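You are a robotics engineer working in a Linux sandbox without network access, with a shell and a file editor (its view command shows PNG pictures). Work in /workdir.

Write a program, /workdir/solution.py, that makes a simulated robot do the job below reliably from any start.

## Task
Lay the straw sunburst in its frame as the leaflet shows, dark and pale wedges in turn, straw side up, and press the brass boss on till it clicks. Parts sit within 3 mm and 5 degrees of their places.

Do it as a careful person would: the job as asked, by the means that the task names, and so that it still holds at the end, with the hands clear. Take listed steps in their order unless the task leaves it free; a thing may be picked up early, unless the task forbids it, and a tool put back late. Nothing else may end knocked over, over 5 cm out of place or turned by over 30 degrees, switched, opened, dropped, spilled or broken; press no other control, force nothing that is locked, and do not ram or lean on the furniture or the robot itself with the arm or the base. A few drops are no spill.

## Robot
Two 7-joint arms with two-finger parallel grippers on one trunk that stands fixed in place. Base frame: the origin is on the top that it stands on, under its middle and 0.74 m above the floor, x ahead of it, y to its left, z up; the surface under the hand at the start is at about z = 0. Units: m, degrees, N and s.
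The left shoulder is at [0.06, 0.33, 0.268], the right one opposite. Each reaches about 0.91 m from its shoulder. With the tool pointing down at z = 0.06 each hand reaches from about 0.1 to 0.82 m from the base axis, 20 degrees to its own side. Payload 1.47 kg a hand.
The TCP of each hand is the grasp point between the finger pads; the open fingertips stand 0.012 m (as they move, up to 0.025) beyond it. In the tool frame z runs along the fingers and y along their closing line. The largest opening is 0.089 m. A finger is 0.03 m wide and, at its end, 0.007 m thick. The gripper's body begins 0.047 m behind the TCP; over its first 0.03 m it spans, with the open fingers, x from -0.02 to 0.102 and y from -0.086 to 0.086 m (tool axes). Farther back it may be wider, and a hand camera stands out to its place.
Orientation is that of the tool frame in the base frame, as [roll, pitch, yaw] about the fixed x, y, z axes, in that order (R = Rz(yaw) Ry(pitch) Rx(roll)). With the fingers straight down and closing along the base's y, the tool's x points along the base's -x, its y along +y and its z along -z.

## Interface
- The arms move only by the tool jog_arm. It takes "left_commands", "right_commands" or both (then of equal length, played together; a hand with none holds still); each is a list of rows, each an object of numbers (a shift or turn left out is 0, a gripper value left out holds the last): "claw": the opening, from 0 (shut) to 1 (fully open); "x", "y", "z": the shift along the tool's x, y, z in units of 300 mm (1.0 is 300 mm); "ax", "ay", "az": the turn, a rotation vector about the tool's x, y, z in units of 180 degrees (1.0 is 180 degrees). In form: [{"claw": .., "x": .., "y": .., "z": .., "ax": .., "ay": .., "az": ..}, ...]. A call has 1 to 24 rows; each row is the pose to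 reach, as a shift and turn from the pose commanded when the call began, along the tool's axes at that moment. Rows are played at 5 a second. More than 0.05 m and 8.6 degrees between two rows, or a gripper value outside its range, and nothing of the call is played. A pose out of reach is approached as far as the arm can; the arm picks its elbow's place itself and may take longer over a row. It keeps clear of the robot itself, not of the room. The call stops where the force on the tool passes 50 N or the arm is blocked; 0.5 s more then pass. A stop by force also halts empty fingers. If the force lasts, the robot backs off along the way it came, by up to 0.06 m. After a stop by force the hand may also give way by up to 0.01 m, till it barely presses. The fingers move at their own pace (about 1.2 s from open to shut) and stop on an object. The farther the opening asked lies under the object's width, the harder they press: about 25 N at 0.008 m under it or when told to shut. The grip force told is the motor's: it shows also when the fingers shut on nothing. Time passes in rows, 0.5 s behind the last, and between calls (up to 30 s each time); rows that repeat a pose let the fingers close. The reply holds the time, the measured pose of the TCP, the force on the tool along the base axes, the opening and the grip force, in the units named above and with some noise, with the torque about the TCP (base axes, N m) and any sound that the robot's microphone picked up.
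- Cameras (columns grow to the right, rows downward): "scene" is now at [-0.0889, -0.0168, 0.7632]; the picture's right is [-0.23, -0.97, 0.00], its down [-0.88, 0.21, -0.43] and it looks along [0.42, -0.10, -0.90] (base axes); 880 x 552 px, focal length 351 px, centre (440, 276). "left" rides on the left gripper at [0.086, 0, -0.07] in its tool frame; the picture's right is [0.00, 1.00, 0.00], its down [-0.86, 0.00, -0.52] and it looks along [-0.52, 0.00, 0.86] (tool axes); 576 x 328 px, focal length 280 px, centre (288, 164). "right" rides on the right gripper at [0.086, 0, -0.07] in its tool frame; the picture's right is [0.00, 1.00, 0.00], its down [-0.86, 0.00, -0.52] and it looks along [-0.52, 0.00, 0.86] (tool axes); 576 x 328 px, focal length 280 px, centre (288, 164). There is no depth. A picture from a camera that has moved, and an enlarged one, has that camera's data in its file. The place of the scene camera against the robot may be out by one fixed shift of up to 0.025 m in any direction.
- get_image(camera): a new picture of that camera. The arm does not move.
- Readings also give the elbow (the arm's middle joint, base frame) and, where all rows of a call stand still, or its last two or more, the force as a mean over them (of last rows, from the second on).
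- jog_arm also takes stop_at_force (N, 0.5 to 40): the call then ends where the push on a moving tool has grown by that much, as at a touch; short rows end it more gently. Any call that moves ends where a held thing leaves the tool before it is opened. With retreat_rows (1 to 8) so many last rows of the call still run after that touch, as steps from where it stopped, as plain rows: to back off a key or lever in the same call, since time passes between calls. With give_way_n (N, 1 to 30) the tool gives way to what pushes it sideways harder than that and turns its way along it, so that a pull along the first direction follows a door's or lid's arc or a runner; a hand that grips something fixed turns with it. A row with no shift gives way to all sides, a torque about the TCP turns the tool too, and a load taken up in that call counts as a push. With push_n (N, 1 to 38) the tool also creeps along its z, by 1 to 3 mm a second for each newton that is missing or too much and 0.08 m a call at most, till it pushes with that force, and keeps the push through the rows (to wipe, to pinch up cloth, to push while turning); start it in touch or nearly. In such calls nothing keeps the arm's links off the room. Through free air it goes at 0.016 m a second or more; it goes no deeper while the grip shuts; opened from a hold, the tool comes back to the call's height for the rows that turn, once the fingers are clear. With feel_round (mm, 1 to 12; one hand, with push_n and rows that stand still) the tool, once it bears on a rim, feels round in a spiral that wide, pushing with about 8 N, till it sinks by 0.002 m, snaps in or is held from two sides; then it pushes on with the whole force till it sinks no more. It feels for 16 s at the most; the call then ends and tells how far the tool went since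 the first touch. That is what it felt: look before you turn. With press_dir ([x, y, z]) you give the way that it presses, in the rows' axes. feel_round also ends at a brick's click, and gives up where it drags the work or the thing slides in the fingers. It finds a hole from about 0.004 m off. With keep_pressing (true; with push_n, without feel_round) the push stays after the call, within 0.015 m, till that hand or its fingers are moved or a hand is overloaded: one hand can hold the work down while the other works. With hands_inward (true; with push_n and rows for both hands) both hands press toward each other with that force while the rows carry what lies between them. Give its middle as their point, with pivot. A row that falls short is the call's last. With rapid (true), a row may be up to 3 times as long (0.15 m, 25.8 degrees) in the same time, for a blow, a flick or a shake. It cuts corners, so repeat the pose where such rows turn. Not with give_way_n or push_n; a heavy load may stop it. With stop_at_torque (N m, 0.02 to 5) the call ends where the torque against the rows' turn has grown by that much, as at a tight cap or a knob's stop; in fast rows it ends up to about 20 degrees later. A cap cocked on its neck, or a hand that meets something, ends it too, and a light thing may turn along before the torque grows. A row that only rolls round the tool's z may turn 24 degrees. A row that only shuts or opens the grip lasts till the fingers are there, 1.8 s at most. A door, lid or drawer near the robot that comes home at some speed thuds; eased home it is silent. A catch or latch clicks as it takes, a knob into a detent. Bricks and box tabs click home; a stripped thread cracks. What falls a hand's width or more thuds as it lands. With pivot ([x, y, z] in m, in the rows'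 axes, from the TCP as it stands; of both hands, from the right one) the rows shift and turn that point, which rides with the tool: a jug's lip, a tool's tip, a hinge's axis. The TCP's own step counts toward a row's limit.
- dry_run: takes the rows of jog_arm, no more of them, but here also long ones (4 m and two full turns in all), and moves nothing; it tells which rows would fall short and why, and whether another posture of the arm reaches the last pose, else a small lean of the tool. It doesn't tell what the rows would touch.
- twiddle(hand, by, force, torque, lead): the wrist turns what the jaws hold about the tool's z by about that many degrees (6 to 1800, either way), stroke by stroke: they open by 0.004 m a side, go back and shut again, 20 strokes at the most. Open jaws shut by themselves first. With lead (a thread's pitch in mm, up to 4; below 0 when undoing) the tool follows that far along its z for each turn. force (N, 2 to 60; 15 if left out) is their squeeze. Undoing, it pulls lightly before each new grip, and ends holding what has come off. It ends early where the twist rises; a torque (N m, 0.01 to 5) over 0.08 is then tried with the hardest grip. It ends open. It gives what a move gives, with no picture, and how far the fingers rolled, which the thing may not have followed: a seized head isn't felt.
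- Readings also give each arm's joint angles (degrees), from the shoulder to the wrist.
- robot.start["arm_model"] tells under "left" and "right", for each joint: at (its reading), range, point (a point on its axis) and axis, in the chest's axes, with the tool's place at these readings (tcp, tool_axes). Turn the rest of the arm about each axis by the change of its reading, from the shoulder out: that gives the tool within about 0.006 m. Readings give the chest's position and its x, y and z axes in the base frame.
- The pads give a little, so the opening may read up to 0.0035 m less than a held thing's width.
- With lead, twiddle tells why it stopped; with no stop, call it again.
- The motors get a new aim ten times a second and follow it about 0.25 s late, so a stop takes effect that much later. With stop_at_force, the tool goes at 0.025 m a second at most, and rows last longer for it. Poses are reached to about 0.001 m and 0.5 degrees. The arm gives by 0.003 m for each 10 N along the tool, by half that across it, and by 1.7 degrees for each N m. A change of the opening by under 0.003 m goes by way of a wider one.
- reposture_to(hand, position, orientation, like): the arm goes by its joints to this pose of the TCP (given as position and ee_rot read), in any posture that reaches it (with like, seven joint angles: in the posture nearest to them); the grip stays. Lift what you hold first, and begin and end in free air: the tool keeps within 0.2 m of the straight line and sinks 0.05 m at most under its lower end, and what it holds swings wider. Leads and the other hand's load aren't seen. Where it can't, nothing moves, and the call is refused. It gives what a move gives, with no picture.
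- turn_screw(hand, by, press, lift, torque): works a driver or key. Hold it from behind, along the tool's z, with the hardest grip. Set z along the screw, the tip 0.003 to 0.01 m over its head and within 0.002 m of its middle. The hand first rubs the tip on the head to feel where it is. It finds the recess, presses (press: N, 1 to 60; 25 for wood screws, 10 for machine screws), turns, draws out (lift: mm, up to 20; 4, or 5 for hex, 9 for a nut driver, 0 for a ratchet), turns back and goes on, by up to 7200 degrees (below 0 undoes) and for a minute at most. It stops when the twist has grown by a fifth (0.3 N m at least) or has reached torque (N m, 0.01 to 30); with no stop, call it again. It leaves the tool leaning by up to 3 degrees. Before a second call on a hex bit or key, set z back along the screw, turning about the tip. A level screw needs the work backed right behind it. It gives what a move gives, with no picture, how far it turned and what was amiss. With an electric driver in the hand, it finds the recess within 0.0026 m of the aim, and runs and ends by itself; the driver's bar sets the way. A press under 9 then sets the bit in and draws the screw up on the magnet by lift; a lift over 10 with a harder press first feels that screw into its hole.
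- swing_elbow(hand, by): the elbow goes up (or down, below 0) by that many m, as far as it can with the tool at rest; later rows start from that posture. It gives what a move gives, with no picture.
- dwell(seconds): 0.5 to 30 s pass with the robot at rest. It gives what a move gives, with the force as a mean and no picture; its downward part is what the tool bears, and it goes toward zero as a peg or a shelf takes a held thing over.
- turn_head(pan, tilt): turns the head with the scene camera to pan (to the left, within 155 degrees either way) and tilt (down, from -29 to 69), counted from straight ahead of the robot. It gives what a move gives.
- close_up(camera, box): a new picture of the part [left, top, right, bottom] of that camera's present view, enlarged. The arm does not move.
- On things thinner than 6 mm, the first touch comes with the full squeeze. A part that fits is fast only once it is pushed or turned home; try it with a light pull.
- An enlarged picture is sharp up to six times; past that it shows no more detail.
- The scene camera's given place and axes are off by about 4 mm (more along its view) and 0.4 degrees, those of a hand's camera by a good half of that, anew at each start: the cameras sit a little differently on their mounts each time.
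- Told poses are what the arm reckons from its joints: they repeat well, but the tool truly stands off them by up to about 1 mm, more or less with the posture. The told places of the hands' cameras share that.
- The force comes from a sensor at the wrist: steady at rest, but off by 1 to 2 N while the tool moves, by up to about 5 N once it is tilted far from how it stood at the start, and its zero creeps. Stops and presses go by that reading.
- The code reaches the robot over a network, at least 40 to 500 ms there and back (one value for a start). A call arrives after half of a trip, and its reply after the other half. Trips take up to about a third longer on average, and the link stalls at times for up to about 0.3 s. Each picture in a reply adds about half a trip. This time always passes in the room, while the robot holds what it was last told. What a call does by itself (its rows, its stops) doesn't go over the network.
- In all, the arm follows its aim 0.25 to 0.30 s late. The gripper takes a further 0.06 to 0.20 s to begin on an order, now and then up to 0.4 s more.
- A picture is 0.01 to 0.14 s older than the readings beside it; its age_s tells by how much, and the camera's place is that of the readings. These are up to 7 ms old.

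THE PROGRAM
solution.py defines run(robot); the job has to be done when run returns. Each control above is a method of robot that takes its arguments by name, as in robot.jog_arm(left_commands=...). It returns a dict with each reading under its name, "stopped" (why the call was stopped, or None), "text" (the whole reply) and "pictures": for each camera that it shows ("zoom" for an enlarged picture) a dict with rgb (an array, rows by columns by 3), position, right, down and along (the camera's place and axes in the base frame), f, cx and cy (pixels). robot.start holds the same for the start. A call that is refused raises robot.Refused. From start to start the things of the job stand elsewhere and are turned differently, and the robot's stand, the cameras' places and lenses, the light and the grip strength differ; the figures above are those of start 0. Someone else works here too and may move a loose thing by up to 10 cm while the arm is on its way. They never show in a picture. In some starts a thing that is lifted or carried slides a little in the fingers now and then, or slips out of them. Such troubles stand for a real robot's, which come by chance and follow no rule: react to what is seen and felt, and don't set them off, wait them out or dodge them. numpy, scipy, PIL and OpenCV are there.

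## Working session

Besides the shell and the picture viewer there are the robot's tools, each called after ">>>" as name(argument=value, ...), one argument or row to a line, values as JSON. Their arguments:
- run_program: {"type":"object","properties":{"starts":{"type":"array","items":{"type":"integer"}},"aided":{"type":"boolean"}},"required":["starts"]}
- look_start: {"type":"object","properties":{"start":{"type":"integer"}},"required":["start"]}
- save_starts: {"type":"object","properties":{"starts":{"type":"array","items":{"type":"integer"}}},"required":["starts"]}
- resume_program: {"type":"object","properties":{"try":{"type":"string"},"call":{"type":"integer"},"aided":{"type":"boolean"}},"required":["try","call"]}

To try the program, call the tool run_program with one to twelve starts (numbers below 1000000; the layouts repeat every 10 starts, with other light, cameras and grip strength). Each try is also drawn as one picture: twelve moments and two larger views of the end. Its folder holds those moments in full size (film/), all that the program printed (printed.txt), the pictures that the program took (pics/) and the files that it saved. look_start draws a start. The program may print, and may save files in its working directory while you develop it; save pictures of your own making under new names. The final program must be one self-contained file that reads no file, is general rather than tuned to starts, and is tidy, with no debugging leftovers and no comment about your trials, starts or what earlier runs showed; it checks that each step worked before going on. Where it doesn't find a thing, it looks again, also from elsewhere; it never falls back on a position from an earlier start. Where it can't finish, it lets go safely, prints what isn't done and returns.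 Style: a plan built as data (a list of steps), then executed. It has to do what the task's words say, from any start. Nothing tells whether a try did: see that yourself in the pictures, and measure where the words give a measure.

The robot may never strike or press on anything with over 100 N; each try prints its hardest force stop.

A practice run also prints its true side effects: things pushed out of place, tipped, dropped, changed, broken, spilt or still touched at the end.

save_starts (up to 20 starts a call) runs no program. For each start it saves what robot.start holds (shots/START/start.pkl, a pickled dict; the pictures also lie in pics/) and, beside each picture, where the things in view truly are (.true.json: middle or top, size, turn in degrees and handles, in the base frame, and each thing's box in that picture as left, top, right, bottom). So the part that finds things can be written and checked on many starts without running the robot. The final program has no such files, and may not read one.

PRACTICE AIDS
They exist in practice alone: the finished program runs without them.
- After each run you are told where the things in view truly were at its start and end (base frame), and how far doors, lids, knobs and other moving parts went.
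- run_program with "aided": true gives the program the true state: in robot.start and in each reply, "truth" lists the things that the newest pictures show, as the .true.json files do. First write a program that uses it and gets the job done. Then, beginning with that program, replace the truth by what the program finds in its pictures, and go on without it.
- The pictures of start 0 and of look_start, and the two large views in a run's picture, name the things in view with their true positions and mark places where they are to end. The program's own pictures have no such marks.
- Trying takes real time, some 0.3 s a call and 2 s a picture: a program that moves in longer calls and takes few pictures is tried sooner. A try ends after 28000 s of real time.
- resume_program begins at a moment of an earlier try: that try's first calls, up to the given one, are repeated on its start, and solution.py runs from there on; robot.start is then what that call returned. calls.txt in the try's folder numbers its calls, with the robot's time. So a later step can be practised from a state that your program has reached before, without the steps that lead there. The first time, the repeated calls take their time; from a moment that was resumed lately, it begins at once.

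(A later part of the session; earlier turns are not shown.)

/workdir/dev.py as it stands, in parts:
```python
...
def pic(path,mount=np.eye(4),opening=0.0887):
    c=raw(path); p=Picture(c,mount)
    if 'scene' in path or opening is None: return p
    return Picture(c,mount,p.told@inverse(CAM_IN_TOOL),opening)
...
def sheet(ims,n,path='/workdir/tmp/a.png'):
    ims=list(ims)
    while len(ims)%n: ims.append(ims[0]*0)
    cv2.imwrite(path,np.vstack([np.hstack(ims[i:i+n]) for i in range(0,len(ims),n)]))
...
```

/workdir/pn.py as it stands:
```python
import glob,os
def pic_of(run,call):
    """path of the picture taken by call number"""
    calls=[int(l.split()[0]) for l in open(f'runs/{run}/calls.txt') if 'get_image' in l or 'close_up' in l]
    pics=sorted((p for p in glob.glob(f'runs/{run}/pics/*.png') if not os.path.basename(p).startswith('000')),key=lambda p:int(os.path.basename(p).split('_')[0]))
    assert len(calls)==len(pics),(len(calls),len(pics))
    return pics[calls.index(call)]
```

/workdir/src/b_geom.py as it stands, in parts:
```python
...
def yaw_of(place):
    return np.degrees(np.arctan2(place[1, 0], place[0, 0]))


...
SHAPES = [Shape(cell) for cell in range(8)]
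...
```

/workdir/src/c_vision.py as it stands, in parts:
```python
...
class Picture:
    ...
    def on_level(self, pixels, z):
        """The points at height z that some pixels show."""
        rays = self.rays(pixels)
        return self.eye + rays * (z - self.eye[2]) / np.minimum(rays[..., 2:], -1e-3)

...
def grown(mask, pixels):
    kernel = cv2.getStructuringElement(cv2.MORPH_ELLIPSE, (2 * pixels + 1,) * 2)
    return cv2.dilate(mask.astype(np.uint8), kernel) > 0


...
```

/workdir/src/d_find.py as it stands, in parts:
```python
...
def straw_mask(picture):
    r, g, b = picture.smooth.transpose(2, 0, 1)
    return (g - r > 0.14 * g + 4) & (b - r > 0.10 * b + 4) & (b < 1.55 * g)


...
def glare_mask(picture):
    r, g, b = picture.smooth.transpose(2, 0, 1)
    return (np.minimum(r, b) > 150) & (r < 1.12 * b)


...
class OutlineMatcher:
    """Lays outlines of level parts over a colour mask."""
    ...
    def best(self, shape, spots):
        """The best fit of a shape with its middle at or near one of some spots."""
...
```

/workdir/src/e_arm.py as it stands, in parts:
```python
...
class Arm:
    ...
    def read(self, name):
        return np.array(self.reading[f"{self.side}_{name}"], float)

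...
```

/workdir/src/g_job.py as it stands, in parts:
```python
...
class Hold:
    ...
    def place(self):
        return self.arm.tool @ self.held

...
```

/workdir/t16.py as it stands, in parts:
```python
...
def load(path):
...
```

View /workdir/tmp/a.png

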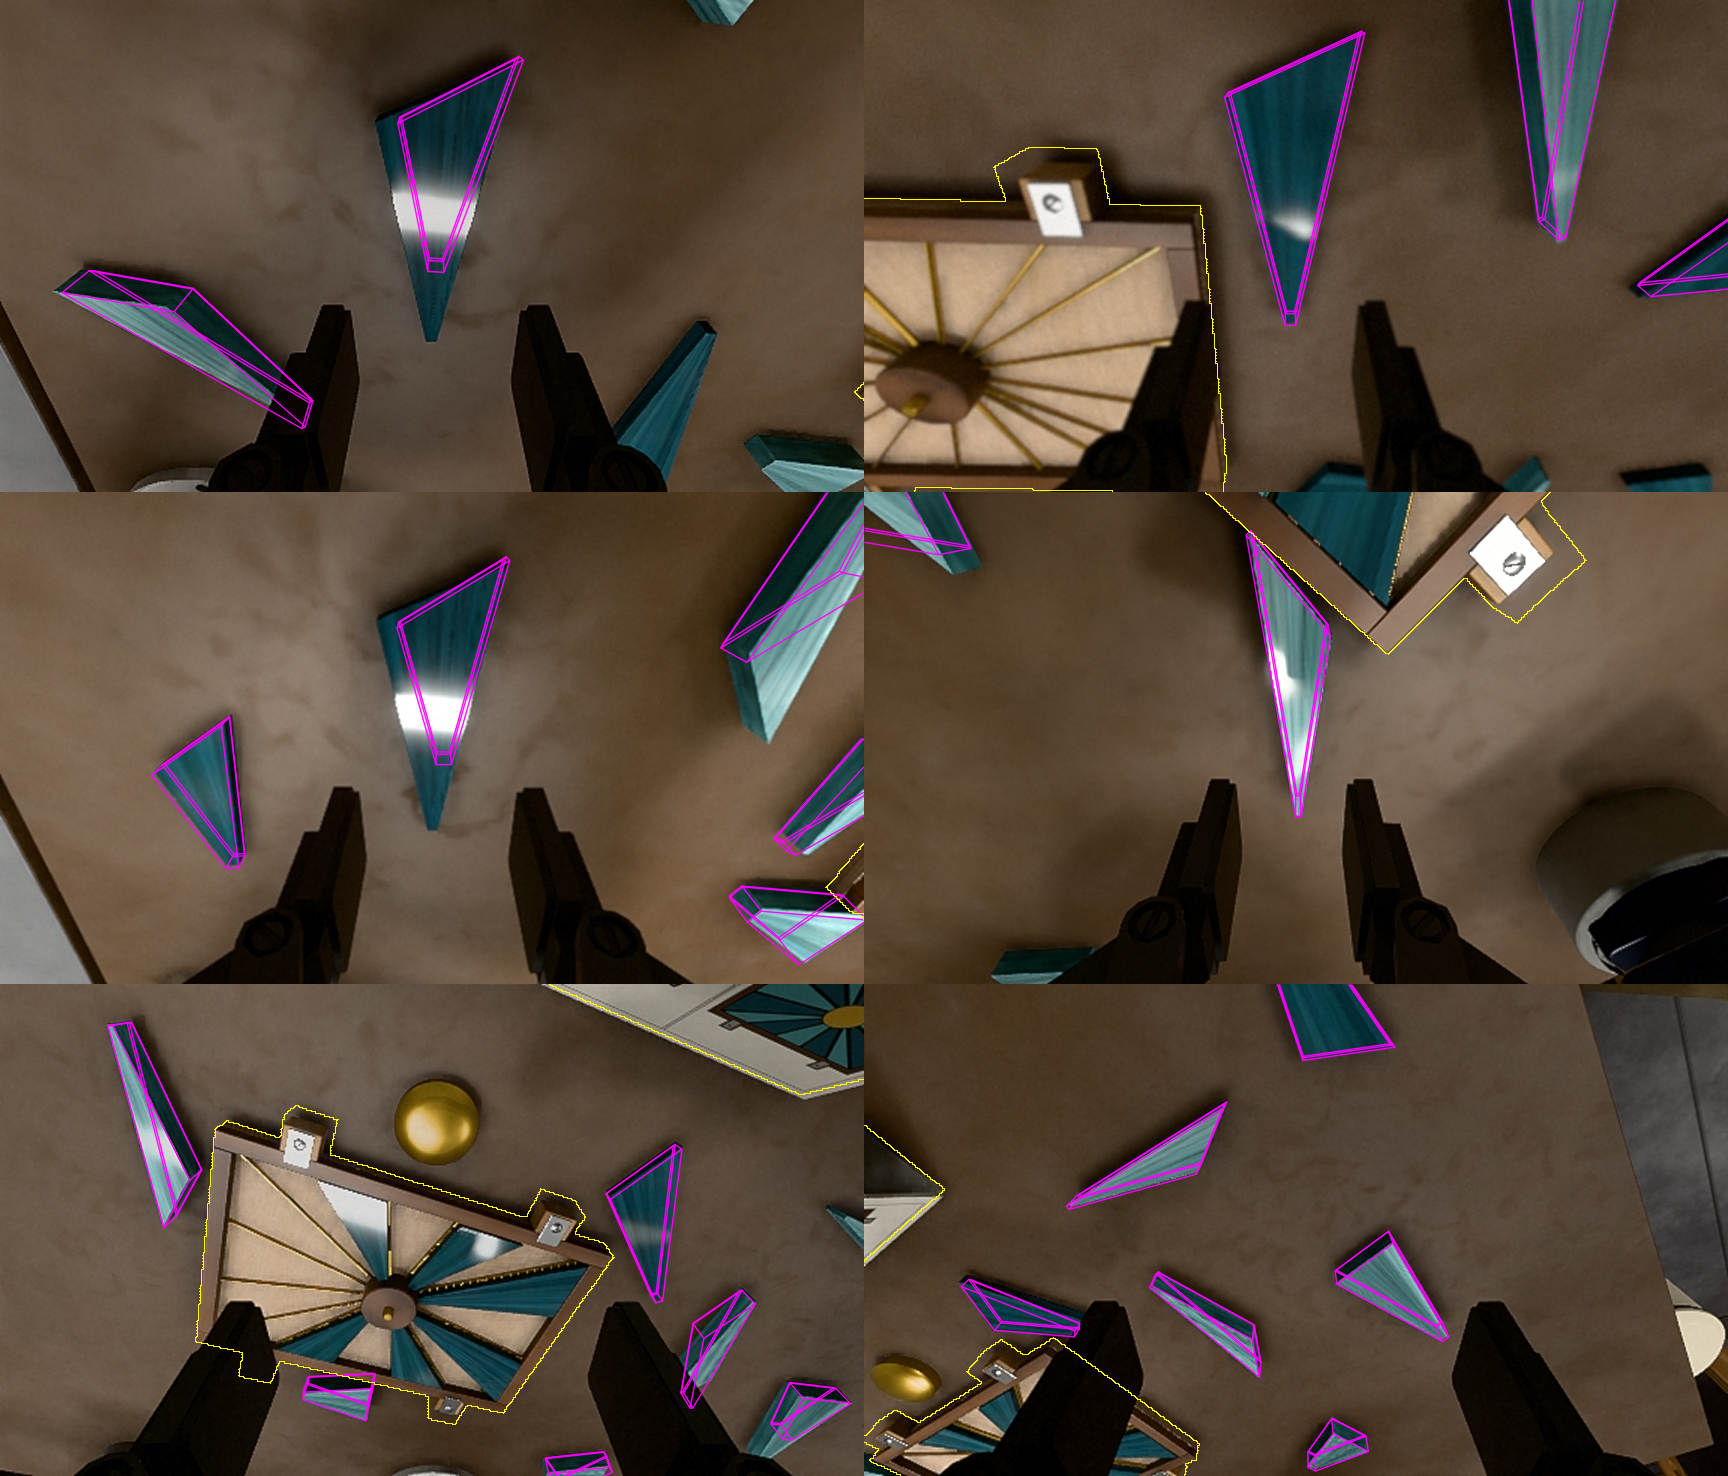

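```bash
cd /workdir && export OMP_NUM_THREADS=1 && cat > t22.py <<'E'
exec(open('dev.py').read())
from pn import pic_of
ims=[]
for run,call in [('018_start5',259),('018_start9',124)]:
    st=pickle.load(open(f'runs/{run}/state_04.pkl','rb')); path=pic_of(run,call); side=int('left' in path); p=pic(path,st['arms'][side][0])
    m=straw_mask(p); g=glare_mask(p); im=p.rgb[:,:,::-1].astype(np.uint8).copy(); im2=im.copy(); im2[m]=(0,255,0); im2[g&~m]=(0,0,255)
    ims+=[cv2.resize(x[20:250,200:380],None,fx=2.5,fy=2.5,interpolation=0) for x in (im,im2)]
    print(p.smooth[105:175:3,290].astype(int).tolist())
    mt=OutlineMatcher(p,m,grown(g,2)&~m)
    c=p.on_level(np.array([[292,120]]),.01)[0]; spots=np.array([c[:2]+(x,y) for x in np.arange(-.02,.021,.005) for y in np.arange(-.02,.021,.005)])
    for sh in SHAPES[1::2]:
        s,h=mt.best(sh,spots); print(sh.name,s.doubt*1e3,h,s.place[:2,3],yaw_of(s.place))
sheet(ims,4)
E
python t22.py
```

```text
[[23, 48, 53], [28, 51, 56], [36, 56, 60], [47, 63, 65], [62, 74, 76], [80, 89, 90], [102, 109, 109], [128, 133, 131], [156, 158, 157], [199, 200, 197], [210, 209, 207], [213, 211, 210], [212, 211, 210], [213, 212, 211], [212, 211, 210], [210, 209, 207], [199, 201, 198], [151, 154, 153], [112, 120, 120], [86, 98, 100], [67, 83, 86], [50, 71, 77], [38, 63, 69], [30, 59, 65]]
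dark wedge 1 2.024947265195326 0.20689655172413793 [0.35 0.2 ] 163.5
dark wedge 3 1.111750059498762 0.1282051282051282 [0.34 0.21] 7.250000000000001
dark wedge 5 1.831450504154322 0.1282051282051282 [0.34 0.21] 7.250000000000001
dark wedge 7 1.9232585385261258 0.2413793103448276 [0.36 0.2 ] 8.0
[[19, 50, 56], [23, 51, 57], [27, 54, 59], [34, 59, 64], [47, 68, 74], [62, 80, 84], [81, 96, 99], [106, 118, 120], [133, 143, 144], [165, 174, 173], [218, 223, 222], [253, 254, 254], [254, 254, 254], [254, 254, 254], [254, 254, 254], [254, 253, 253], [254, 254, 254], [253, 254, 254], [220, 225, 225], [160, 170, 171], [120, 135, 138], [93, 112, 117], [71, 96, 102], [56, 85, 92]]
dark wedge 1 1.9831578515067627 0.1724137931034483 [0.34 0.2 ] 3.5000000000000004
dark wedge 3 1.1243955946400934 0.15384615384615385 [0.36 0.2 ] 6.000000000000001
dark wedge 5 1.7923813896340532 0.15384615384615385 [0.36 0.2 ] 5.75
dark wedge 7 1.9331226077142238 0.2413793103448276 [0.37 0.2 ] 7.250000000000001
```

View /workdir/tmp/a.png

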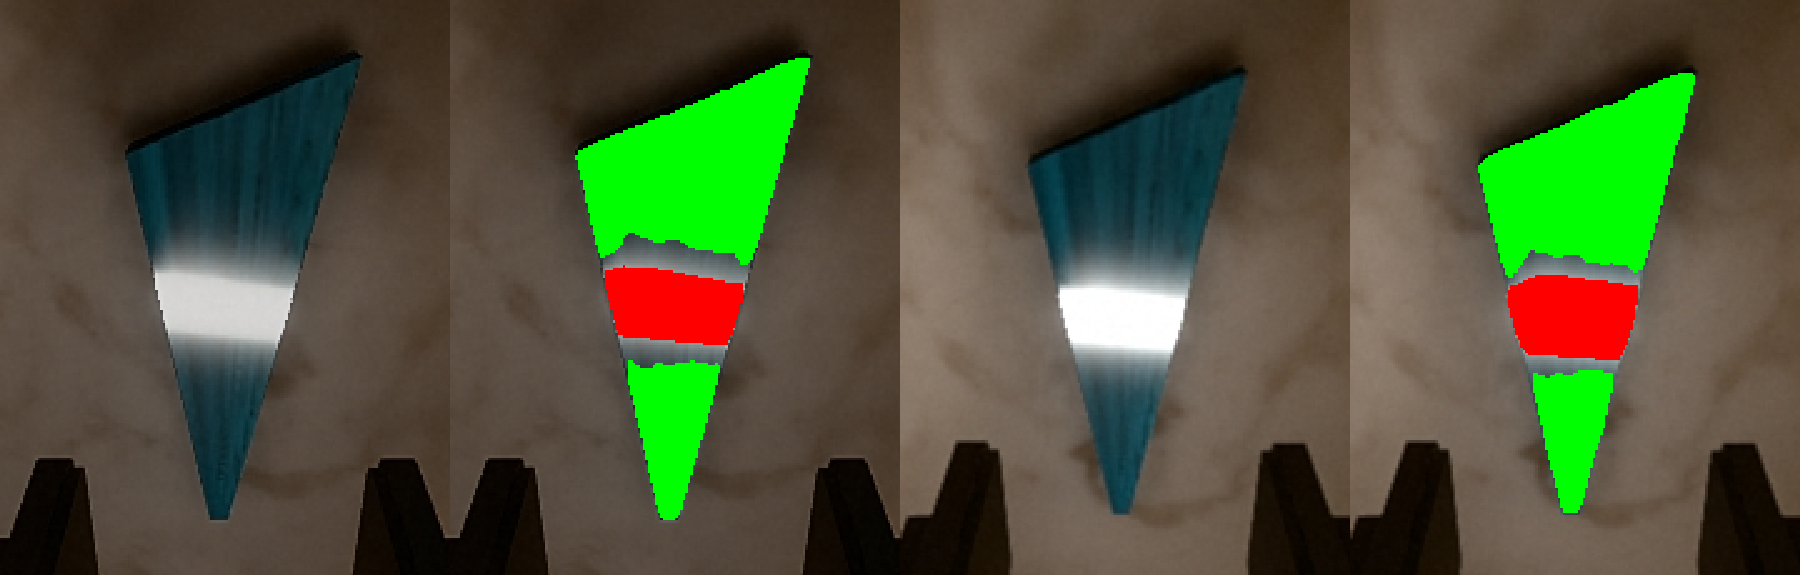

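```bash
cd /workdir && ls && wc -l src/* && cat build.sh && cat t21.py t22.py
```

```text
__pycache__
ba_frame.py
ba_wedge.py
build.sh
dev.py
devtail.py
exp1.py
exp2.py
exp3.py
exp4.py
exp5.py
exp6.py
exp7.py
exphelp.py
holds.py
kin0.py
lg.sh
lib0.py
pics
pn.py
runs
shots
solution.py
src
start0
sub.py
t1.py
t10.py
t11.py
t12.py
t13.py
t14.py
t15.py
t16.py
t17.py
t18.py
t19.py
t2.py
t20.py
t21.py
t22.py
t3.py
t4.py
t5.py
t6.py
t7.py
t8.py
t9.py
tmp
tools.py
x1.py
   20 src/a_head.py
  287 src/b_geom.py
  257 src/c_vision.py
  207 src/d_find.py
  127 src/d_trace.py
  232 src/e_arm.py
   99 src/f_grip.py
  790 src/g_job.py
 2019 total
#!/bin/bash
# build.sh dev | final | resume STATEFILE [extra.py]
cd /workdir
if [ "$1" = final ]; then cat src/*.py | grep -v '# DEV' > solution.py; else cat src/*.py devtail.py > solution.py; fi
if [ "$1" = resume ]; then
python - "$2" >> solution.py <<'PY'
import sys,base64,zlib,pickle
b=open(sys.argv[1],'rb').read()
print(f"RESUME=pickle.loads(zlib.decompress(base64.b64decode({base64.b64encode(zlib.compress(b))!r})))")
print('resume at call',pickle.loads(b)['call'],file=sys.stderr)
PY
[ -n "$3" ] && cat "$3" >> solution.py
fi
python -m py_compile solution.py && python -m pyflakes solution.py 2>/dev/null | head
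exec(open('dev.py').read())
from pn import pic_of
ims=[]
for run,call in [('018_start5',259),('018_start5',39),('018_start9',124),('018_start10',481),('018_start6',265),('018_start6',226)]:
    st=pickle.load(open(f'runs/{run}/state_04.pkl','rb')); path=pic_of(run,call); side=int('left' in path); p=pic(path,st['arms'][side][0])
    fixed=[(LEAFLET,st['leaflet'])]+whole(FRAME_SOLIDS,st['frame'])
    found=find_parts(p,SHAPES,fixed,lambda q:True)
    im=draw(p,[s.scene[0] for s in found],k=1.5)
    m=cv2.resize(p.cover(fixed).astype(np.uint8),im.shape[1::-1]); im[(m>0)&~(cv2.erode(m,np.ones((3,3)))>0)]=(0,255,255)
    ims.append(im)
sheet(ims,2)
exec(open('dev.py').read())
from pn import pic_of
ims=[]
for run,call in [('018_start5',259),('018_start9',124)]:
    st=pickle.load(open(f'runs/{run}/state_04.pkl','rb')); path=pic_of(run,call); side=int('left' in path); p=pic(path,st['arms'][side][0])
    m=straw_mask(p); g=glare_mask(p); im=p.rgb[:,:,::-1].astype(np.uint8).copy(); im2=im.copy(); im2[m]=(0,255,0); im2[g&~m]=(0,0,255)
    ims+=[cv2.resize(x[20:250,200:380],None,fx=2.5,fy=2.5,interpolation=0) for x in (im,im2)]
    print(p.smooth[105:175:3,290].astype(int).tolist())
    mt=OutlineMatcher(p,m,grown(g,2)&~m)
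    c=p.on_level(np.array([[292,120]]),.01)[0]; spots=np.array([c[:2]+(x,y) for x in np.arange(-.02,.021,.005) for y in np.arange(-.02,.021,.005)])
    for sh in SHAPES[1::2]:
        s,h=mt.best(sh,spots); print(sh.name,s.doubt*1e3,h,s.place[:2,3],yaw_of(s.place))
sheet(ims,4)
```

```bash
cd /workdir && cat src/a_head.py src/b_geom.py src/c_vision.py
```

```text
"""Lay the straw sunburst in its frame and press the brass boss on.

The job is a list of steps (PLAN, at the end of this file) in the leaflet's order. Each part is
found in the pictures, measured again in the fingers against its cell, set down by touch and
checked afterwards. Lengths are in metres and angles in degrees unless a name says otherwise.
"""
import re
from collections import Counter
from contextlib import suppress
from dataclasses import dataclass
from functools import cache
from itertools import product, takewhile

import cv2
import numpy as np
from scipy.ndimage import map_coordinates
from scipy.optimize import least_squares
from scipy.spatial import ConvexHull
from scipy.spatial.transform import Rotation


# ---------------------------------------------------------------------------------------------
# Poses (4 x 4 matrices)
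# ---------------------------------------------------------------------------------------------

def pose(x=0.0, y=0.0, z=0.0, yaw=0.0):
    """A level pose."""
    c, s = np.cos(np.radians(yaw)), np.sin(np.radians(yaw))
    return np.array([[c, -s, 0, x], [s, c, 0, y], [0, 0, 1, z], [0, 0, 0, 1.0]])


def motion(step):
    """The pose made of a shift step[:3] and a rotation vector step[3:]."""
    result = np.eye(4)
    result[:3, :3] = Rotation.from_rotvec(step[3:], degrees=True).as_matrix()
    result[:3, 3] = step[:3]
    return result


def step_between(a, b):
    """The shift and rotation vector, along a's axes, that lead from pose a to pose b."""
    delta = inverse(a) @ b
    return np.r_[delta[:3, 3], Rotation.from_matrix(delta[:3, :3]).as_rotvec(degrees=True)]


def inverse(place):
    return np.linalg.inv(place)


def carried(place, points):
    """Points given in a pose's axes, in the outer axes."""
    return np.asarray(points) @ place[:3, :3].T + place[:3, 3]


def carried_by_each(places, points):
    places = np.asarray(places)
    return points @ places[:, :3, :3].transpose(0, 2, 1) + places[:, None, :3, 3]


def yaw_of(place):
    return np.degrees(np.arctan2(place[1, 0], place[0, 0]))


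def tilt_of(place):
    return np.degrees(np.arccos(min(1.0, abs(place[2, 2]))))


def apart(a, b):
    """The level distance between two poses."""
    return np.linalg.norm(a[:2, 3] - b[:2, 3])


def wrapped(angle):
    return (angle + 180.0) % 360.0 - 180.0


def unit(vectors):
    vectors = np.asarray(vectors, float)
    return vectors / np.maximum(np.linalg.norm(vectors, axis=-1, keepdims=True), 1e-12)


# ---------------------------------------------------------------------------------------------
# The kit: convex solids with the rough colours of their faces
# ---------------------------------------------------------------------------------------------

UNKNOWN = (np.nan,) * 3
TABLE_COLOUR, CORK_COLOUR = (100, 76, 56), (205, 165, 128)


class Solid:
    """A convex body: its corners, face planes and sharp edges.

    `paint` holds the colour of a face that looks up and that of one in the shade. A glossy face
    mirrors what lies behind it where the sine of the angle of view is less than `mirrors_under`.
    """

    def __init__(self, corners, paint=(UNKNOWN, UNKNOWN), underside=None, mirrors_under=0.0):
        self.corners, self.mirrors_under = np.asarray(corners, float), mirrors_under
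        hull = ConvexHull(self.corners)
        _, first = np.unique(np.round(hull.equations, 5) + 0.0, axis=0, return_index=True)
        self.planes, self.triangles = hull.equations[first], self.corners[hull.simplices]
        self.palette = np.array([*paint, *(underside or paint)], float)
        edges = {}
        for face, neighbours in enumerate(hull.neighbors):
            for k, other in enumerate(neighbours):
                normals = hull.equations[[face, other], :3]
                if normals[0] @ normals[1] < np.cos(np.radians(20)):
                    edges[tuple(sorted(np.delete(hull.simplices[face], k)))] = True
        self.edges = self.corners[np.array(list(edges))]

    def shades(self, places):
        """For each face, its row in the palette when the solid has a pose (or each of several)."""
        return (places[..., 2, :3] @ self.planes[:, :3].T < 0.5) + 2 * (self.planes[:, 2] < -0.3)

    def entry(self, eye, rays):
        """Where rays from an eye (in the solid's axes) enter it: distance and face."""
        slopes = rays @ self.planes[:, :3].T
        slopes[np.abs(slopes) < 1e-9] = 1e-9
        reach = -(self.planes[:, :3] @ eye + self.planes[:, 3]) / slopes
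        front = np.where(slopes < 0, reach, -np.inf)
        enter, leave = front.max(1), np.where(slopes > 0, reach, np.inf).min(1)
        return np.where((enter < leave) & (enter > 0), enter, np.inf), front.argmax(1)

    def gaps(self, place, points):
        """About how far each of some points lies outside the solid when it has a pose."""
        normals = self.planes[:, :3] @ place[:3, :3].T
        return ((points - place[:3, 3]) @ normals.T + self.planes[:, 3]).max(-1)

    @cache
    def skin(self, count):
        """Points spread evenly over the surface, and the face that each lies on."""
        a, b, c = self.triangles.transpose(1, 0, 2)
        areas, index = np.linalg.norm(np.cross(b - a, c - a), axis=1).cumsum(), np.arange(count) + 0.5
        k = np.searchsorted(areas, index / count * areas[-1])
        out, across = np.sqrt(index * 0.7549 % 1)[:, None], (index * 0.5698 % 1)[:, None]
        points = a[k] + out * (b[k] - a[k] + across * (c[k] - b[k]))
        return points, (points @ self.planes[:, :3].T + self.planes[:, 3]).argmax(1)

    def lying_on(self, down, centre):
        """The axes of the solid as it lies on the face that looks some way: z is up, the origin under a centre."""
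        face = self.planes[(self.planes[:, :3] @ down).argmax()]
        up = -face[:3]
        ahead = unit((1, 0, 0) - up[0] * up)
        axes = np.eye(4)
        axes[:3] = np.c_[ahead, np.cross(up, ahead), up, centre + up * (face[:3] @ centre + face[3])]
        return axes


def prism(outline, low, high, *paints):
    return Solid([(x, y, z) for z in (low, high) for x, y in outline], *paints)


def rectangle(x0, x1, y0, y1):
    return np.array([(x0, y0), (x1, y0), (x1, y1), (x0, y1)])


def circle(radius, count=24):
    angles = np.arange(count) * 2 * np.pi / count
    return radius * np.c_[np.cos(angles), np.sin(angles)]


def dotted(outline, spacing):
    """Points all round an outline."""
    sides = np.roll(outline, -1, axis=0) - outline
    counts = np.ceil(np.linalg.norm(sides, axis=1) / spacing).astype(int)
    return np.vstack([corner + np.outer(np.arange(count) / count, side)
                      for corner, side, count in zip(outline, sides, counts)])


def stacked(points, *heights):
    """Copies of level points at some heights."""
    return np.vstack([np.c_[points, np.full(len(points), z)] for z in heights])


def whole(solids, place=np.eye(4)):
    """A scene, a list of (solid, pose), in which all solids share one pose."""
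    return [(solid, place) for solid in solids]


def moved(scene, place):
    return [(solid, place @ local) for solid, local in scene]


def room_for(points, scene):
    """How far a set of points (or each of several sets) stays off a scene."""
    return np.min([solid.gaps(place, points).min(-1) for solid, place in scene], axis=0)


# The frame's axes: origin on the table under the hub, x across the frame and away from the robot.
HALF_X, HALF_Y, RIM_WIDTH = 0.085, 0.130, 0.012
FLOOR, RIB_TOP, RIM_TOP, HUB_TOP, PIN_TOP = 0.009, 0.0128, 0.018, 0.028, 0.036
HUB_RADIUS = 0.0213
BOSS_RADIUS, BOSS_WALL, BOSS_HEIGHT = 0.027, 0.010, 0.017

# The ribs part the long sides into five and the short sides into three. Cell k lies between ribs
# k and k + 1, counted to the left from the middle of the far side; even cells take pale wedges.
RIB_ENDS = np.array([(HALF_X, HALF_Y * k / 5) for k in (-1, 1, 3, 5)]
                    + [(HALF_X / 3, HALF_Y), (-HALF_X / 3, HALF_Y)]
                    + [(-HALF_X, HALF_Y * k / 5) for k in (5, 3)])
RIB_ENDS = np.vstack([RIB_ENDS, -RIB_ENDS])


def frame_solids():
    wood, plywood, brass = ((118, 70, 42), (62, 35, 18)), ((225, 190, 150), (62, 35, 18)), ((125, 90, 15),) * 2
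    out_x, out_y = HALF_X + RIM_WIDTH, HALF_Y + RIM_WIDTH
    solids = [prism(rectangle(-HALF_X, HALF_X, -HALF_Y, HALF_Y), 0, FLOOR, plywood),
              prism(circle(HUB_RADIUS), FLOOR, HUB_TOP, wood),
              prism(circle(0.004, 8), HUB_TOP, PIN_TOP)]
    for s in (1, -1):
        solids += [prism(s * rectangle(HALF_X, out_x, -out_y, out_y), 0, RIM_TOP, wood),
                   prism(s * rectangle(-HALF_X, HALF_X, HALF_Y, out_y), 0, RIM_TOP, wood)]
        solids += [prism(s * rectangle(0.090, 0.122, y - 0.014, y + 0.014), 0, 0.023)
                   for y in (-0.088, 0.088)]
    section = [(-0.001, FLOOR), (0.001, FLOOR), (-0.001, FLOOR + 0.002), (0.001, FLOOR + 0.002),
               (0.0, FLOOR + 0.0035)]
    for end in RIB_ENDS:
        along = unit(end)
        across = np.array([-along[1], along[0]])
        solids.append(Solid([(*(point + across * y), z) for point in (along * HUB_RADIUS, end)
                             for y, z in section], brass))
    return solids


class Shape:
    """The wedge of one cell. Its origin is under its centre of mass, x toward its wide end.

    `lies` are the axes that it has lying straw side up, upside down and on either long side.
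    """

    RIB_GAP, RIM_GAP, TIP_RADIUS = 0.0015, 0.0006, 0.0225
    CORK_INSET, CORK_THICKNESS = 0.0006, 0.0012

    def __init__(self, cell):
        first, second = RIB_ENDS[cell], RIB_ENDS[(cell + 1) % 16]
        right, left, rim = unit(first), unit(second), unit(second - first)
        middle = unit(right + left)
        outward = np.array([rim[1], -rim[0]])
        lines = [((right[1], -right[0]), -self.RIB_GAP), (outward, outward @ first - self.RIM_GAP),
                 ((-left[1], left[0]), -self.RIB_GAP), (-middle, -self.TIP_RADIUS)]
        corners, cork = (np.array([np.linalg.solve([a, b], [far_a - inset, far_b - inset])
                                   for (a, far_a), (b, far_b) in zip(lines[-1:] + lines, lines)])
                         for inset in (0.0, self.CORK_INSET))
        moments = cv2.moments(corners.astype(np.float32) * 1000)
        centre = np.array([moments["m10"], moments["m01"]]) / moments["m00"] / 1000
        self.seat = pose(*centre, FLOOR, np.degrees(np.arctan2(middle[1], middle[0])))
        self.outline, cork = (carried(inverse(self.seat), stacked(points, 0))[:, :2] for points in (corners, cork))
        self.taper = 2 * np.tan(np.arccos(right @ middle))
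        self.pale = cell % 2 == 0
        self.height = 0.018 if self.pale else 0.010
        self.finger_height = 0.0115 if self.pale else 0.0045
        straw = ((125, 195, 190), (30, 85, 80)) if self.pale else ((12, 72, 86), (6, 25, 30))
        self.solid = Solid(np.vstack([stacked(cork, 0), stacked(self.outline, self.CORK_THICKNESS, self.height)]),
                           straw, (CORK_COLOUR, (110, 80, 55)), mirrors_under=0.1)
        self.lies = [self.solid.lying_on(down, np.array([0, 0, self.height / 2]))
                     for down in ((0, 0, -1), (0, 0, 1), (-0.3, -1, 0), (-0.3, 1, 0))]
        self.name = f"{'pale' if self.pale else 'dark'} wedge {cell}"  # DEV


class Boss:
    """The brass boss: a low dome on a short cylinder, whose wall mirrors what lies round it."""

    outline, taper, height, finger_height, lies = circle(BOSS_RADIUS), np.inf, BOSS_WALL, 0.0025, [np.eye(4)]
    name = "brass boss"  # DEV
    solid = Solid([(x, y, z) for radius, z in ((BOSS_RADIUS, 0), (BOSS_RADIUS, BOSS_WALL), (0.020, 0.0135),
                                               (0.008, BOSS_HEIGHT)) for x, y in circle(radius, 36)],
                  ((170, 125, 10), (65, 65, 18)))


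UPRIGHT, UPSIDE_DOWN = 0, 1
BOSS = Boss()
FRAME_SOLIDS = frame_solids()
SHAPES = [Shape(cell) for cell in range(8)]

# The leaflet leans back from its front edge, whose middle is its origin; the wall is behind it.
LEAFLET_HALF = 0.21
LEAFLET = Solid([(x, y, z) for x, z in ((0, 0), (0.147, 0.265), (0.193, 0)) for y in (-LEAFLET_HALF, LEAFLET_HALF)],
                ((195, 190, 175),) * 2)
WALL = prism(rectangle(0.21, 0.5, -1.5, 1.5), 0, 1.0)


def shape_for(cell):
    """Opposite cells take wedges of the same shape."""
    return SHAPES[cell % 8]


def seat_of(cell):
    """The pose, in the frame's axes, of the wedge that lies in a cell."""
    return pose(yaw=180.0 * (cell // 8)) @ shape_for(cell).seat


def lie_of(shape, place):
    """Which of a shape's lies a pose is nearest to."""
    return int(np.argmax([(place @ lie)[2, 2] for lie in shape.lies]))


def tip_length(opening):
    """How far the fingertips stand beyond the TCP: the fingers swing on parallel links."""
    return np.sqrt(0.055 ** 2 - (0.0355 - (0.089 - opening) / 2) ** 2) - 0.030


def finger_solids(opening):
    """Both fingers with a little margin, in the tool's axes."""
    tip, inner = tip_length(opening), opening / 2 - 0.001
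    levels = [(tip + 0.001, 0.0165, 0.010), (tip - 0.020, 0.0175, 0.017), (tip - 0.065, 0.020, 0.032)]
    return [Solid([(x, s * y, z) for z, half, thick in levels for x in (-half, half)
                   for y in (inner, inner + thick)]) for s in (1, -1)]


# ---------------------------------------------------------------------------------------------
# Pictures, and fitting solids to the edges in them
# ---------------------------------------------------------------------------------------------

def linear(colours):
    return (colours / 255) ** 2.2


def sampled(image, pixels):
    where = [pixels[..., 1] - 0.5, pixels[..., 0] - 0.5]
    return np.stack([map_coordinates(image[:, :, c], where, order=1, mode="nearest") for c in range(3)], -1)


class Picture:
    """A picture with its camera. `fingers` are the (solid, pose) pairs that ride in front of it."""

    def __init__(self, data, mount=np.eye(4), tool=None, opening=None):
        self.rgb = np.asarray(data["rgb"])[:, :, :3].astype(np.float32)
        self.smooth = cv2.GaussianBlur(self.rgb, (0, 0), 0.7)
        self.light = cv2.GaussianBlur(linear(self.rgb), (0, 0), 0.7)
        self.blown = grown(self.smooth.min(2) > 205, 3)
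        self.focal, self.centre = float(data["f"]), np.array([data["cx"], data["cy"]], float)
        self.size = np.array(self.rgb.shape[1::-1])
        self.told = np.eye(4)
        axes = np.array([data["right"], data["down"], data["along"]], float).T
        self.told[:3, :3] = Rotation.from_matrix(axes).as_matrix()
        self.told[:3, 3] = data["position"]
        self.camera = self.told @ mount
        self.tool = tool
        self.fingers = [] if tool is None else [(solid, tool) for solid in finger_solids(opening)]

    @property
    def eye(self):
        return self.camera[:3, 3]

    def project(self, points, camera=None):
        camera = self.camera if camera is None else camera
        local = (np.asarray(points) - camera[:3, 3]) @ camera[:3, :3]
        return self.centre + self.focal * local[..., :2] / np.maximum(local[..., 2:], 1e-3)

    def rays(self, pixels):
        flat = (np.asarray(pixels, float) - self.centre) / self.focal
        return unit(np.concatenate([flat, np.ones_like(flat[..., :1])], -1) @ self.camera[:3, :3].T)

    def on_level(self, pixels, z):
        """The points at height z that some pixels show."""
        rays = self.rays(pixels)
        return self.eye + rays * (z - self.eye[2]) / np.minimum(rays[..., 2:], -1e-3)

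    def inside(self, pixels, margin=0.0):
        return np.all((pixels >= margin) & (pixels <= self.size - margin), axis=-1)

    def expected(self, scene, pixels):
        """The distance and rough colour of what a scene, the fingers and the table show at pixels."""
        rays = self.rays(pixels)
        depth = -self.eye[2] / np.minimum(rays[:, 2], -1e-6)
        colour = np.tile(np.array(TABLE_COLOUR, float), (len(rays), 1))
        for solid, place in scene + self.fingers:
            box = self.project(carried(place, solid.corners))
            near = np.flatnonzero(np.all((pixels >= box.min(0) - 1) & (pixels <= box.max(0) + 1), 1))
            if len(near):
                local = rays[near] @ place[:3, :3]
                distance, faces = solid.entry(carried(inverse(place), self.eye), local)
                closer = (distance < depth[near]) & ((solid.planes[faces, :3] * local).sum(1) < -solid.mirrors_under)
                depth[near[closer]] = distance[closer]
                colour[near[closer]] = solid.palette[solid.shades(place)[faces[closer]]]
        return depth, colour

    def silhouette(self, solid, place):
        """The outline, in pixels, of what lies in front of the camera of a solid at a pose."""
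        edges = carried(place, solid.edges)
        points = np.vstack([carried(place, solid.corners), *np.linspace(edges[:, 0], edges[:, 1], 30)])
        ahead = points[(points - self.eye) @ self.camera[:3, 2] > 0.02]
        return cv2.convexHull(np.float32(self.project(ahead)))[:, 0] if len(ahead) else np.full((3, 2), -9.0)

    def cover(self, scene, grow=0):
        """A mask of the pixels that a scene's solids cover."""
        mask = np.zeros(self.rgb.shape[:2], np.uint8)
        for solid, place in scene:
            fill(mask, self.silhouette(solid, place))
        return grown(mask, grow)


def fill(mask, outline):
    cv2.fillConvexPoly(mask, np.round(np.clip(outline - 0.5, -8000, 8000) * 16).astype(np.int32), 1, shift=4)
    return mask


def grown(mask, pixels):
    kernel = cv2.getStructuringElement(cv2.MORPH_ELLIPSE, (2 * pixels + 1,) * 2)
    return cv2.dilate(mask.astype(np.uint8), kernel) > 0


@dataclass
class Matches:
    """Points on a model's edges, and where one picture shows those edges."""
    picture: Picture
    points: np.ndarray
    normals: np.ndarray
    pixels: np.ndarray
    sought: int

    def errors(self, shift=np.eye(4), camera=None):
        shown = self.picture.project(carried(shift, self.points), camera)
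        return ((shown - self.pixels) * self.normals).sum(1)


# Colour weights that tell straw and brass from wood whatever the shading: one set for colours as
# they are stored, one for linear light.
TEAL, TEAL_LIGHT = unit((-2.0, 1.0, 1.0)), unit((-0.55, 0.3, 0.7))
YELLOW, YELLOW_LIGHT = unit((0.0, 0.78, -1.0)), unit((0.0, 0.58, -1.0))


def edge_points(picture, model):
    """Points along a model's edges that fall in a picture, and the edges' normals there."""
    edges = np.vstack([carried(place, solid.edges) for solid, place in model])
    spans = edges[:, 1] - edges[:, 0]
    spacing = 4.0 * np.linalg.norm(edges.mean(1) - picture.eye, axis=1) / picture.focal
    counts = np.ceil(np.linalg.norm(spans, axis=1) / spacing).astype(int)
    shares = np.concatenate([(np.arange(count) + 0.5) / count for count in counts])
    points = np.repeat(edges[:, 0], counts, axis=0) + np.repeat(spans, counts, axis=0) * shares[:, None]
    pixels = picture.project(points)
    tangents = picture.project(points + np.repeat(spans / counts[:, None], counts, axis=0)) - pixels
    keep = picture.inside(pixels, 4.0) & (np.linalg.norm(tangents, axis=1) > 1.5)
    return points[keep], unit(tangents[keep, ::-1] * (1, -1))


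def match_edges(picture, model, rest, reach):
    """Look, within `reach` pixels, for each edge of a model that should show a clear contrast."""
    points, normals = edge_points(picture, model)
    pixels = picture.project(points)
    beside = np.vstack([pixels + normals * offset for offset in (-0.3, 0.3, -1.6, 1.6)])
    depth, colour = picture.expected(model + rest, beside)
    depth, colour = depth.reshape(4, -1), colour.reshape(4, -1, 3)
    visible = depth[:2].max(0) > np.linalg.norm(points - picture.eye, axis=1) - 0.0015
    teal, brass = colour @ TEAL, colour @ YELLOW > 30
    by_teal = ((teal[2] * teal[3] < 0) & (teal[2:].max(0) > 25) & (colour != CORK_COLOUR).any(2).all(0)
               & ((teal[:2] * teal[2:] > 0) | (np.abs(teal[:2]) < 25)).all(0))
    by_yellow = (brass[2] != brass[3]) & (brass[:2] == brass[2:]).all(0)
    by_colour = ((np.linalg.norm(colour[3] - colour[2], axis=1) > 70)
                 & (np.linalg.norm(colour[:2] - colour[2:], axis=2).max(0) < 65) & ~brass.any(0))
    keep = visible & np.isfinite(colour).all((0, 2)) & (by_teal | by_yellow | by_colour)
    points, normals, pixels, (before, behind) = points[keep], normals[keep], pixels[keep], colour[2:, keep]
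    by_teal, by_tint = by_teal[keep, None], (by_teal | by_yellow)[keep, None]

    steps = np.arange(-reach - 1.5, reach + 1.51, 0.5)
    line = pixels[:, None] + normals[:, None] * steps[:, None]
    along = normals[:, None, ::-1] * (1.5, -1.5)

    def profiles(image):
        return sum(sampled(image, line + along * k) for k in (-1, 0, 1)) / 3

    def slopes(profile, contrast, tint):
        slope = profile[:, 2:] - profile[:, :-2]
        contrast = np.where(by_tint, (contrast * tint).sum(1, keepdims=True) * tint, contrast)
        return slope, np.einsum("ijk,ik->ij", slope, unit(contrast)), np.linalg.norm(contrast, axis=1)

    # At the border of straw, changes among the other colours, or within the straw, don't count.
    profile = profiles(picture.smooth)
    profile = np.where(by_teal[..., None], np.clip(profile @ TEAL, -15, 30)[..., None] * TEAL, profile)
    slope, rise, contrast = slopes(profile, behind - before, np.where(by_teal, TEAL, YELLOW))
    rise *= np.clip(rise / np.maximum(np.linalg.norm(slope, axis=2), 1e-6) + by_tint, 0, 1)
    peak = (rise[:, 2:-2] >= rise[:, 1:-3]) & (rise[:, 2:-2] > rise[:, 3:-1])
    merit = peak * rise[:, 2:-2] * (1 - 0.6 * (steps[3:-3] / reach) ** 2)
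    found = merit.max(1, initial=0) > 0.045 * contrast

    # The lens blurs light, so only in linear light does the steepest slope lie on the edge itself.
    tint = np.where(by_teal, TEAL_LIGHT, YELLOW_LIGHT)
    _, rise, _ = slopes(profiles(picture.light), linear(behind) - linear(before), tint)
    rows, near = np.arange(len(points)), merit.argmax(1)[:, None] + (1, 2, 3)
    best = near[rows, rise[rows[:, None], near].argmax(1)]
    low, top, high = (rise[rows, best + k] for k in (-1, 0, 1))
    offset = steps[best + 1] + np.clip(0.25 * (low - high) / np.minimum(low - 2 * top + high, -1e-9), -0.5, 0.5)
    sought = found | ~picture.blown[tuple(pixels.astype(int).T[::-1])]
    return Matches(picture, points[found], normals[found], (pixels + normals * offset[:, None])[found], sought.sum())


@dataclass
class Fit:
    """A fitted pose; `support` is the share of the sought edge points that were found there."""
    place: np.ndarray
    support: float
    count: int


LEVEL = (0.02, 0.02, 1e-6, 1e-3, 1e-3, 20.0)


def tempered(errors, scale):
    """Errors, with those far beyond `scale` counting for little."""
    return np.sign(errors) * scale * np.sqrt(np.log1p((errors / scale) ** 2))


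def fit_pose(pictures, body, guess, rest=(), spread=LEVEL, reaches=(8, 5, 3, 2)):
    """Move a body, a list of (solid, pose in the body's axes), till its edges lie on the pictures'.

    `spread` says how far the guess may be off along and about each of its axes.
    """
    spread, step = np.array(spread), np.zeros(6)
    for reach in reaches:
        place = guess @ motion(step * spread)
        model = moved(body, place)
        matches = [match_edges(picture, model, list(rest), reach) for picture in pictures]
        back, scale = inverse(place), max(0.4, reach / 5)

        def errors(values):
            shift = guess @ motion(values * spread) @ back
            return np.concatenate([m.errors(shift) for m in matches])

        step = least_squares(lambda v: np.r_[tempered(errors(v), scale), v], step, max_nfev=15).x
    count = int((np.abs(errors(step)) < 1.5).sum())
    return Fit(guess @ motion(step * spread), count / max(1, sum(m.sought for m in matches)), count)


def fit_held(picture, solid, guess, rest, usual):
    """The pose of a part in the fingers of the picture's hand.

    The pads keep a part square and at its height, and one picture hardly tells height from distance.
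    So it is looked for along the pads, and let sink or tip only where that gives less than the
    `usual` support.
    """
    square, tipped = (0.003, 0.0003, 0.0001, 0.1, 0.1, 0.4), (0.003, 0.0005, 0.001, 0.2, 2.0, 0.6)
    axes = np.c_[picture.tool[:, :3], guess[:, 3]]
    local = inverse(axes) @ guess
    best = fit_pose([picture], [(solid, local)], axes, rest, square)
    for spread, enough, margin in ((square, 0.8, 0.05), (tipped, usual, 0.10)):
        if best.support < enough:
            fits = [fit_pose([picture], [(solid, local)], axes @ pose(x=x), rest, spread)
                    for x in (0.0, 0.003, -0.003, 0.007, -0.007)]
            better = [fit for fit in fits if fit.support > best.support + margin and fit.count > best.count]
            best = max(better, key=lambda fit: fit.support, default=best)
    return Fit(best.place @ local, best.support, best.count)


def calibrate(pictures, body, frame, mount):
    """The frame's pose and the hand camera's true place on its mount, from views all round."""
    spread = np.array(LEVEL + (0.003,) * 3 + (0.3,) * 3)
    values = np.zeros(12)
    for reach in (7, 4, 3, 2):
        step = values * spread
        place = frame @ motion(step[:6])
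        for picture in pictures:
            picture.camera = picture.told @ mount @ motion(step[6:])
        model = moved(body, place)
        matches = [match_edges(picture, model, [], reach) for picture in pictures]

        def errors(trial):
            shift = frame @ motion(trial[:6] * spread[:6]) @ inverse(place)
            offset = mount @ motion(trial[6:] * spread[6:])
            return np.concatenate([m.errors(shift, m.picture.told @ offset) for m in matches])

        values = least_squares(lambda v: np.r_[tempered(errors(v), 0.7) / 10, v], values, max_nfev=15).x
    step, count = values * spread, int((np.abs(errors(values)) < 1.0).sum())
    fit = Fit(frame @ motion(step[:6]), count / max(1, sum(m.sought for m in matches)), count)
    return fit, mount @ motion(step[6:])
```

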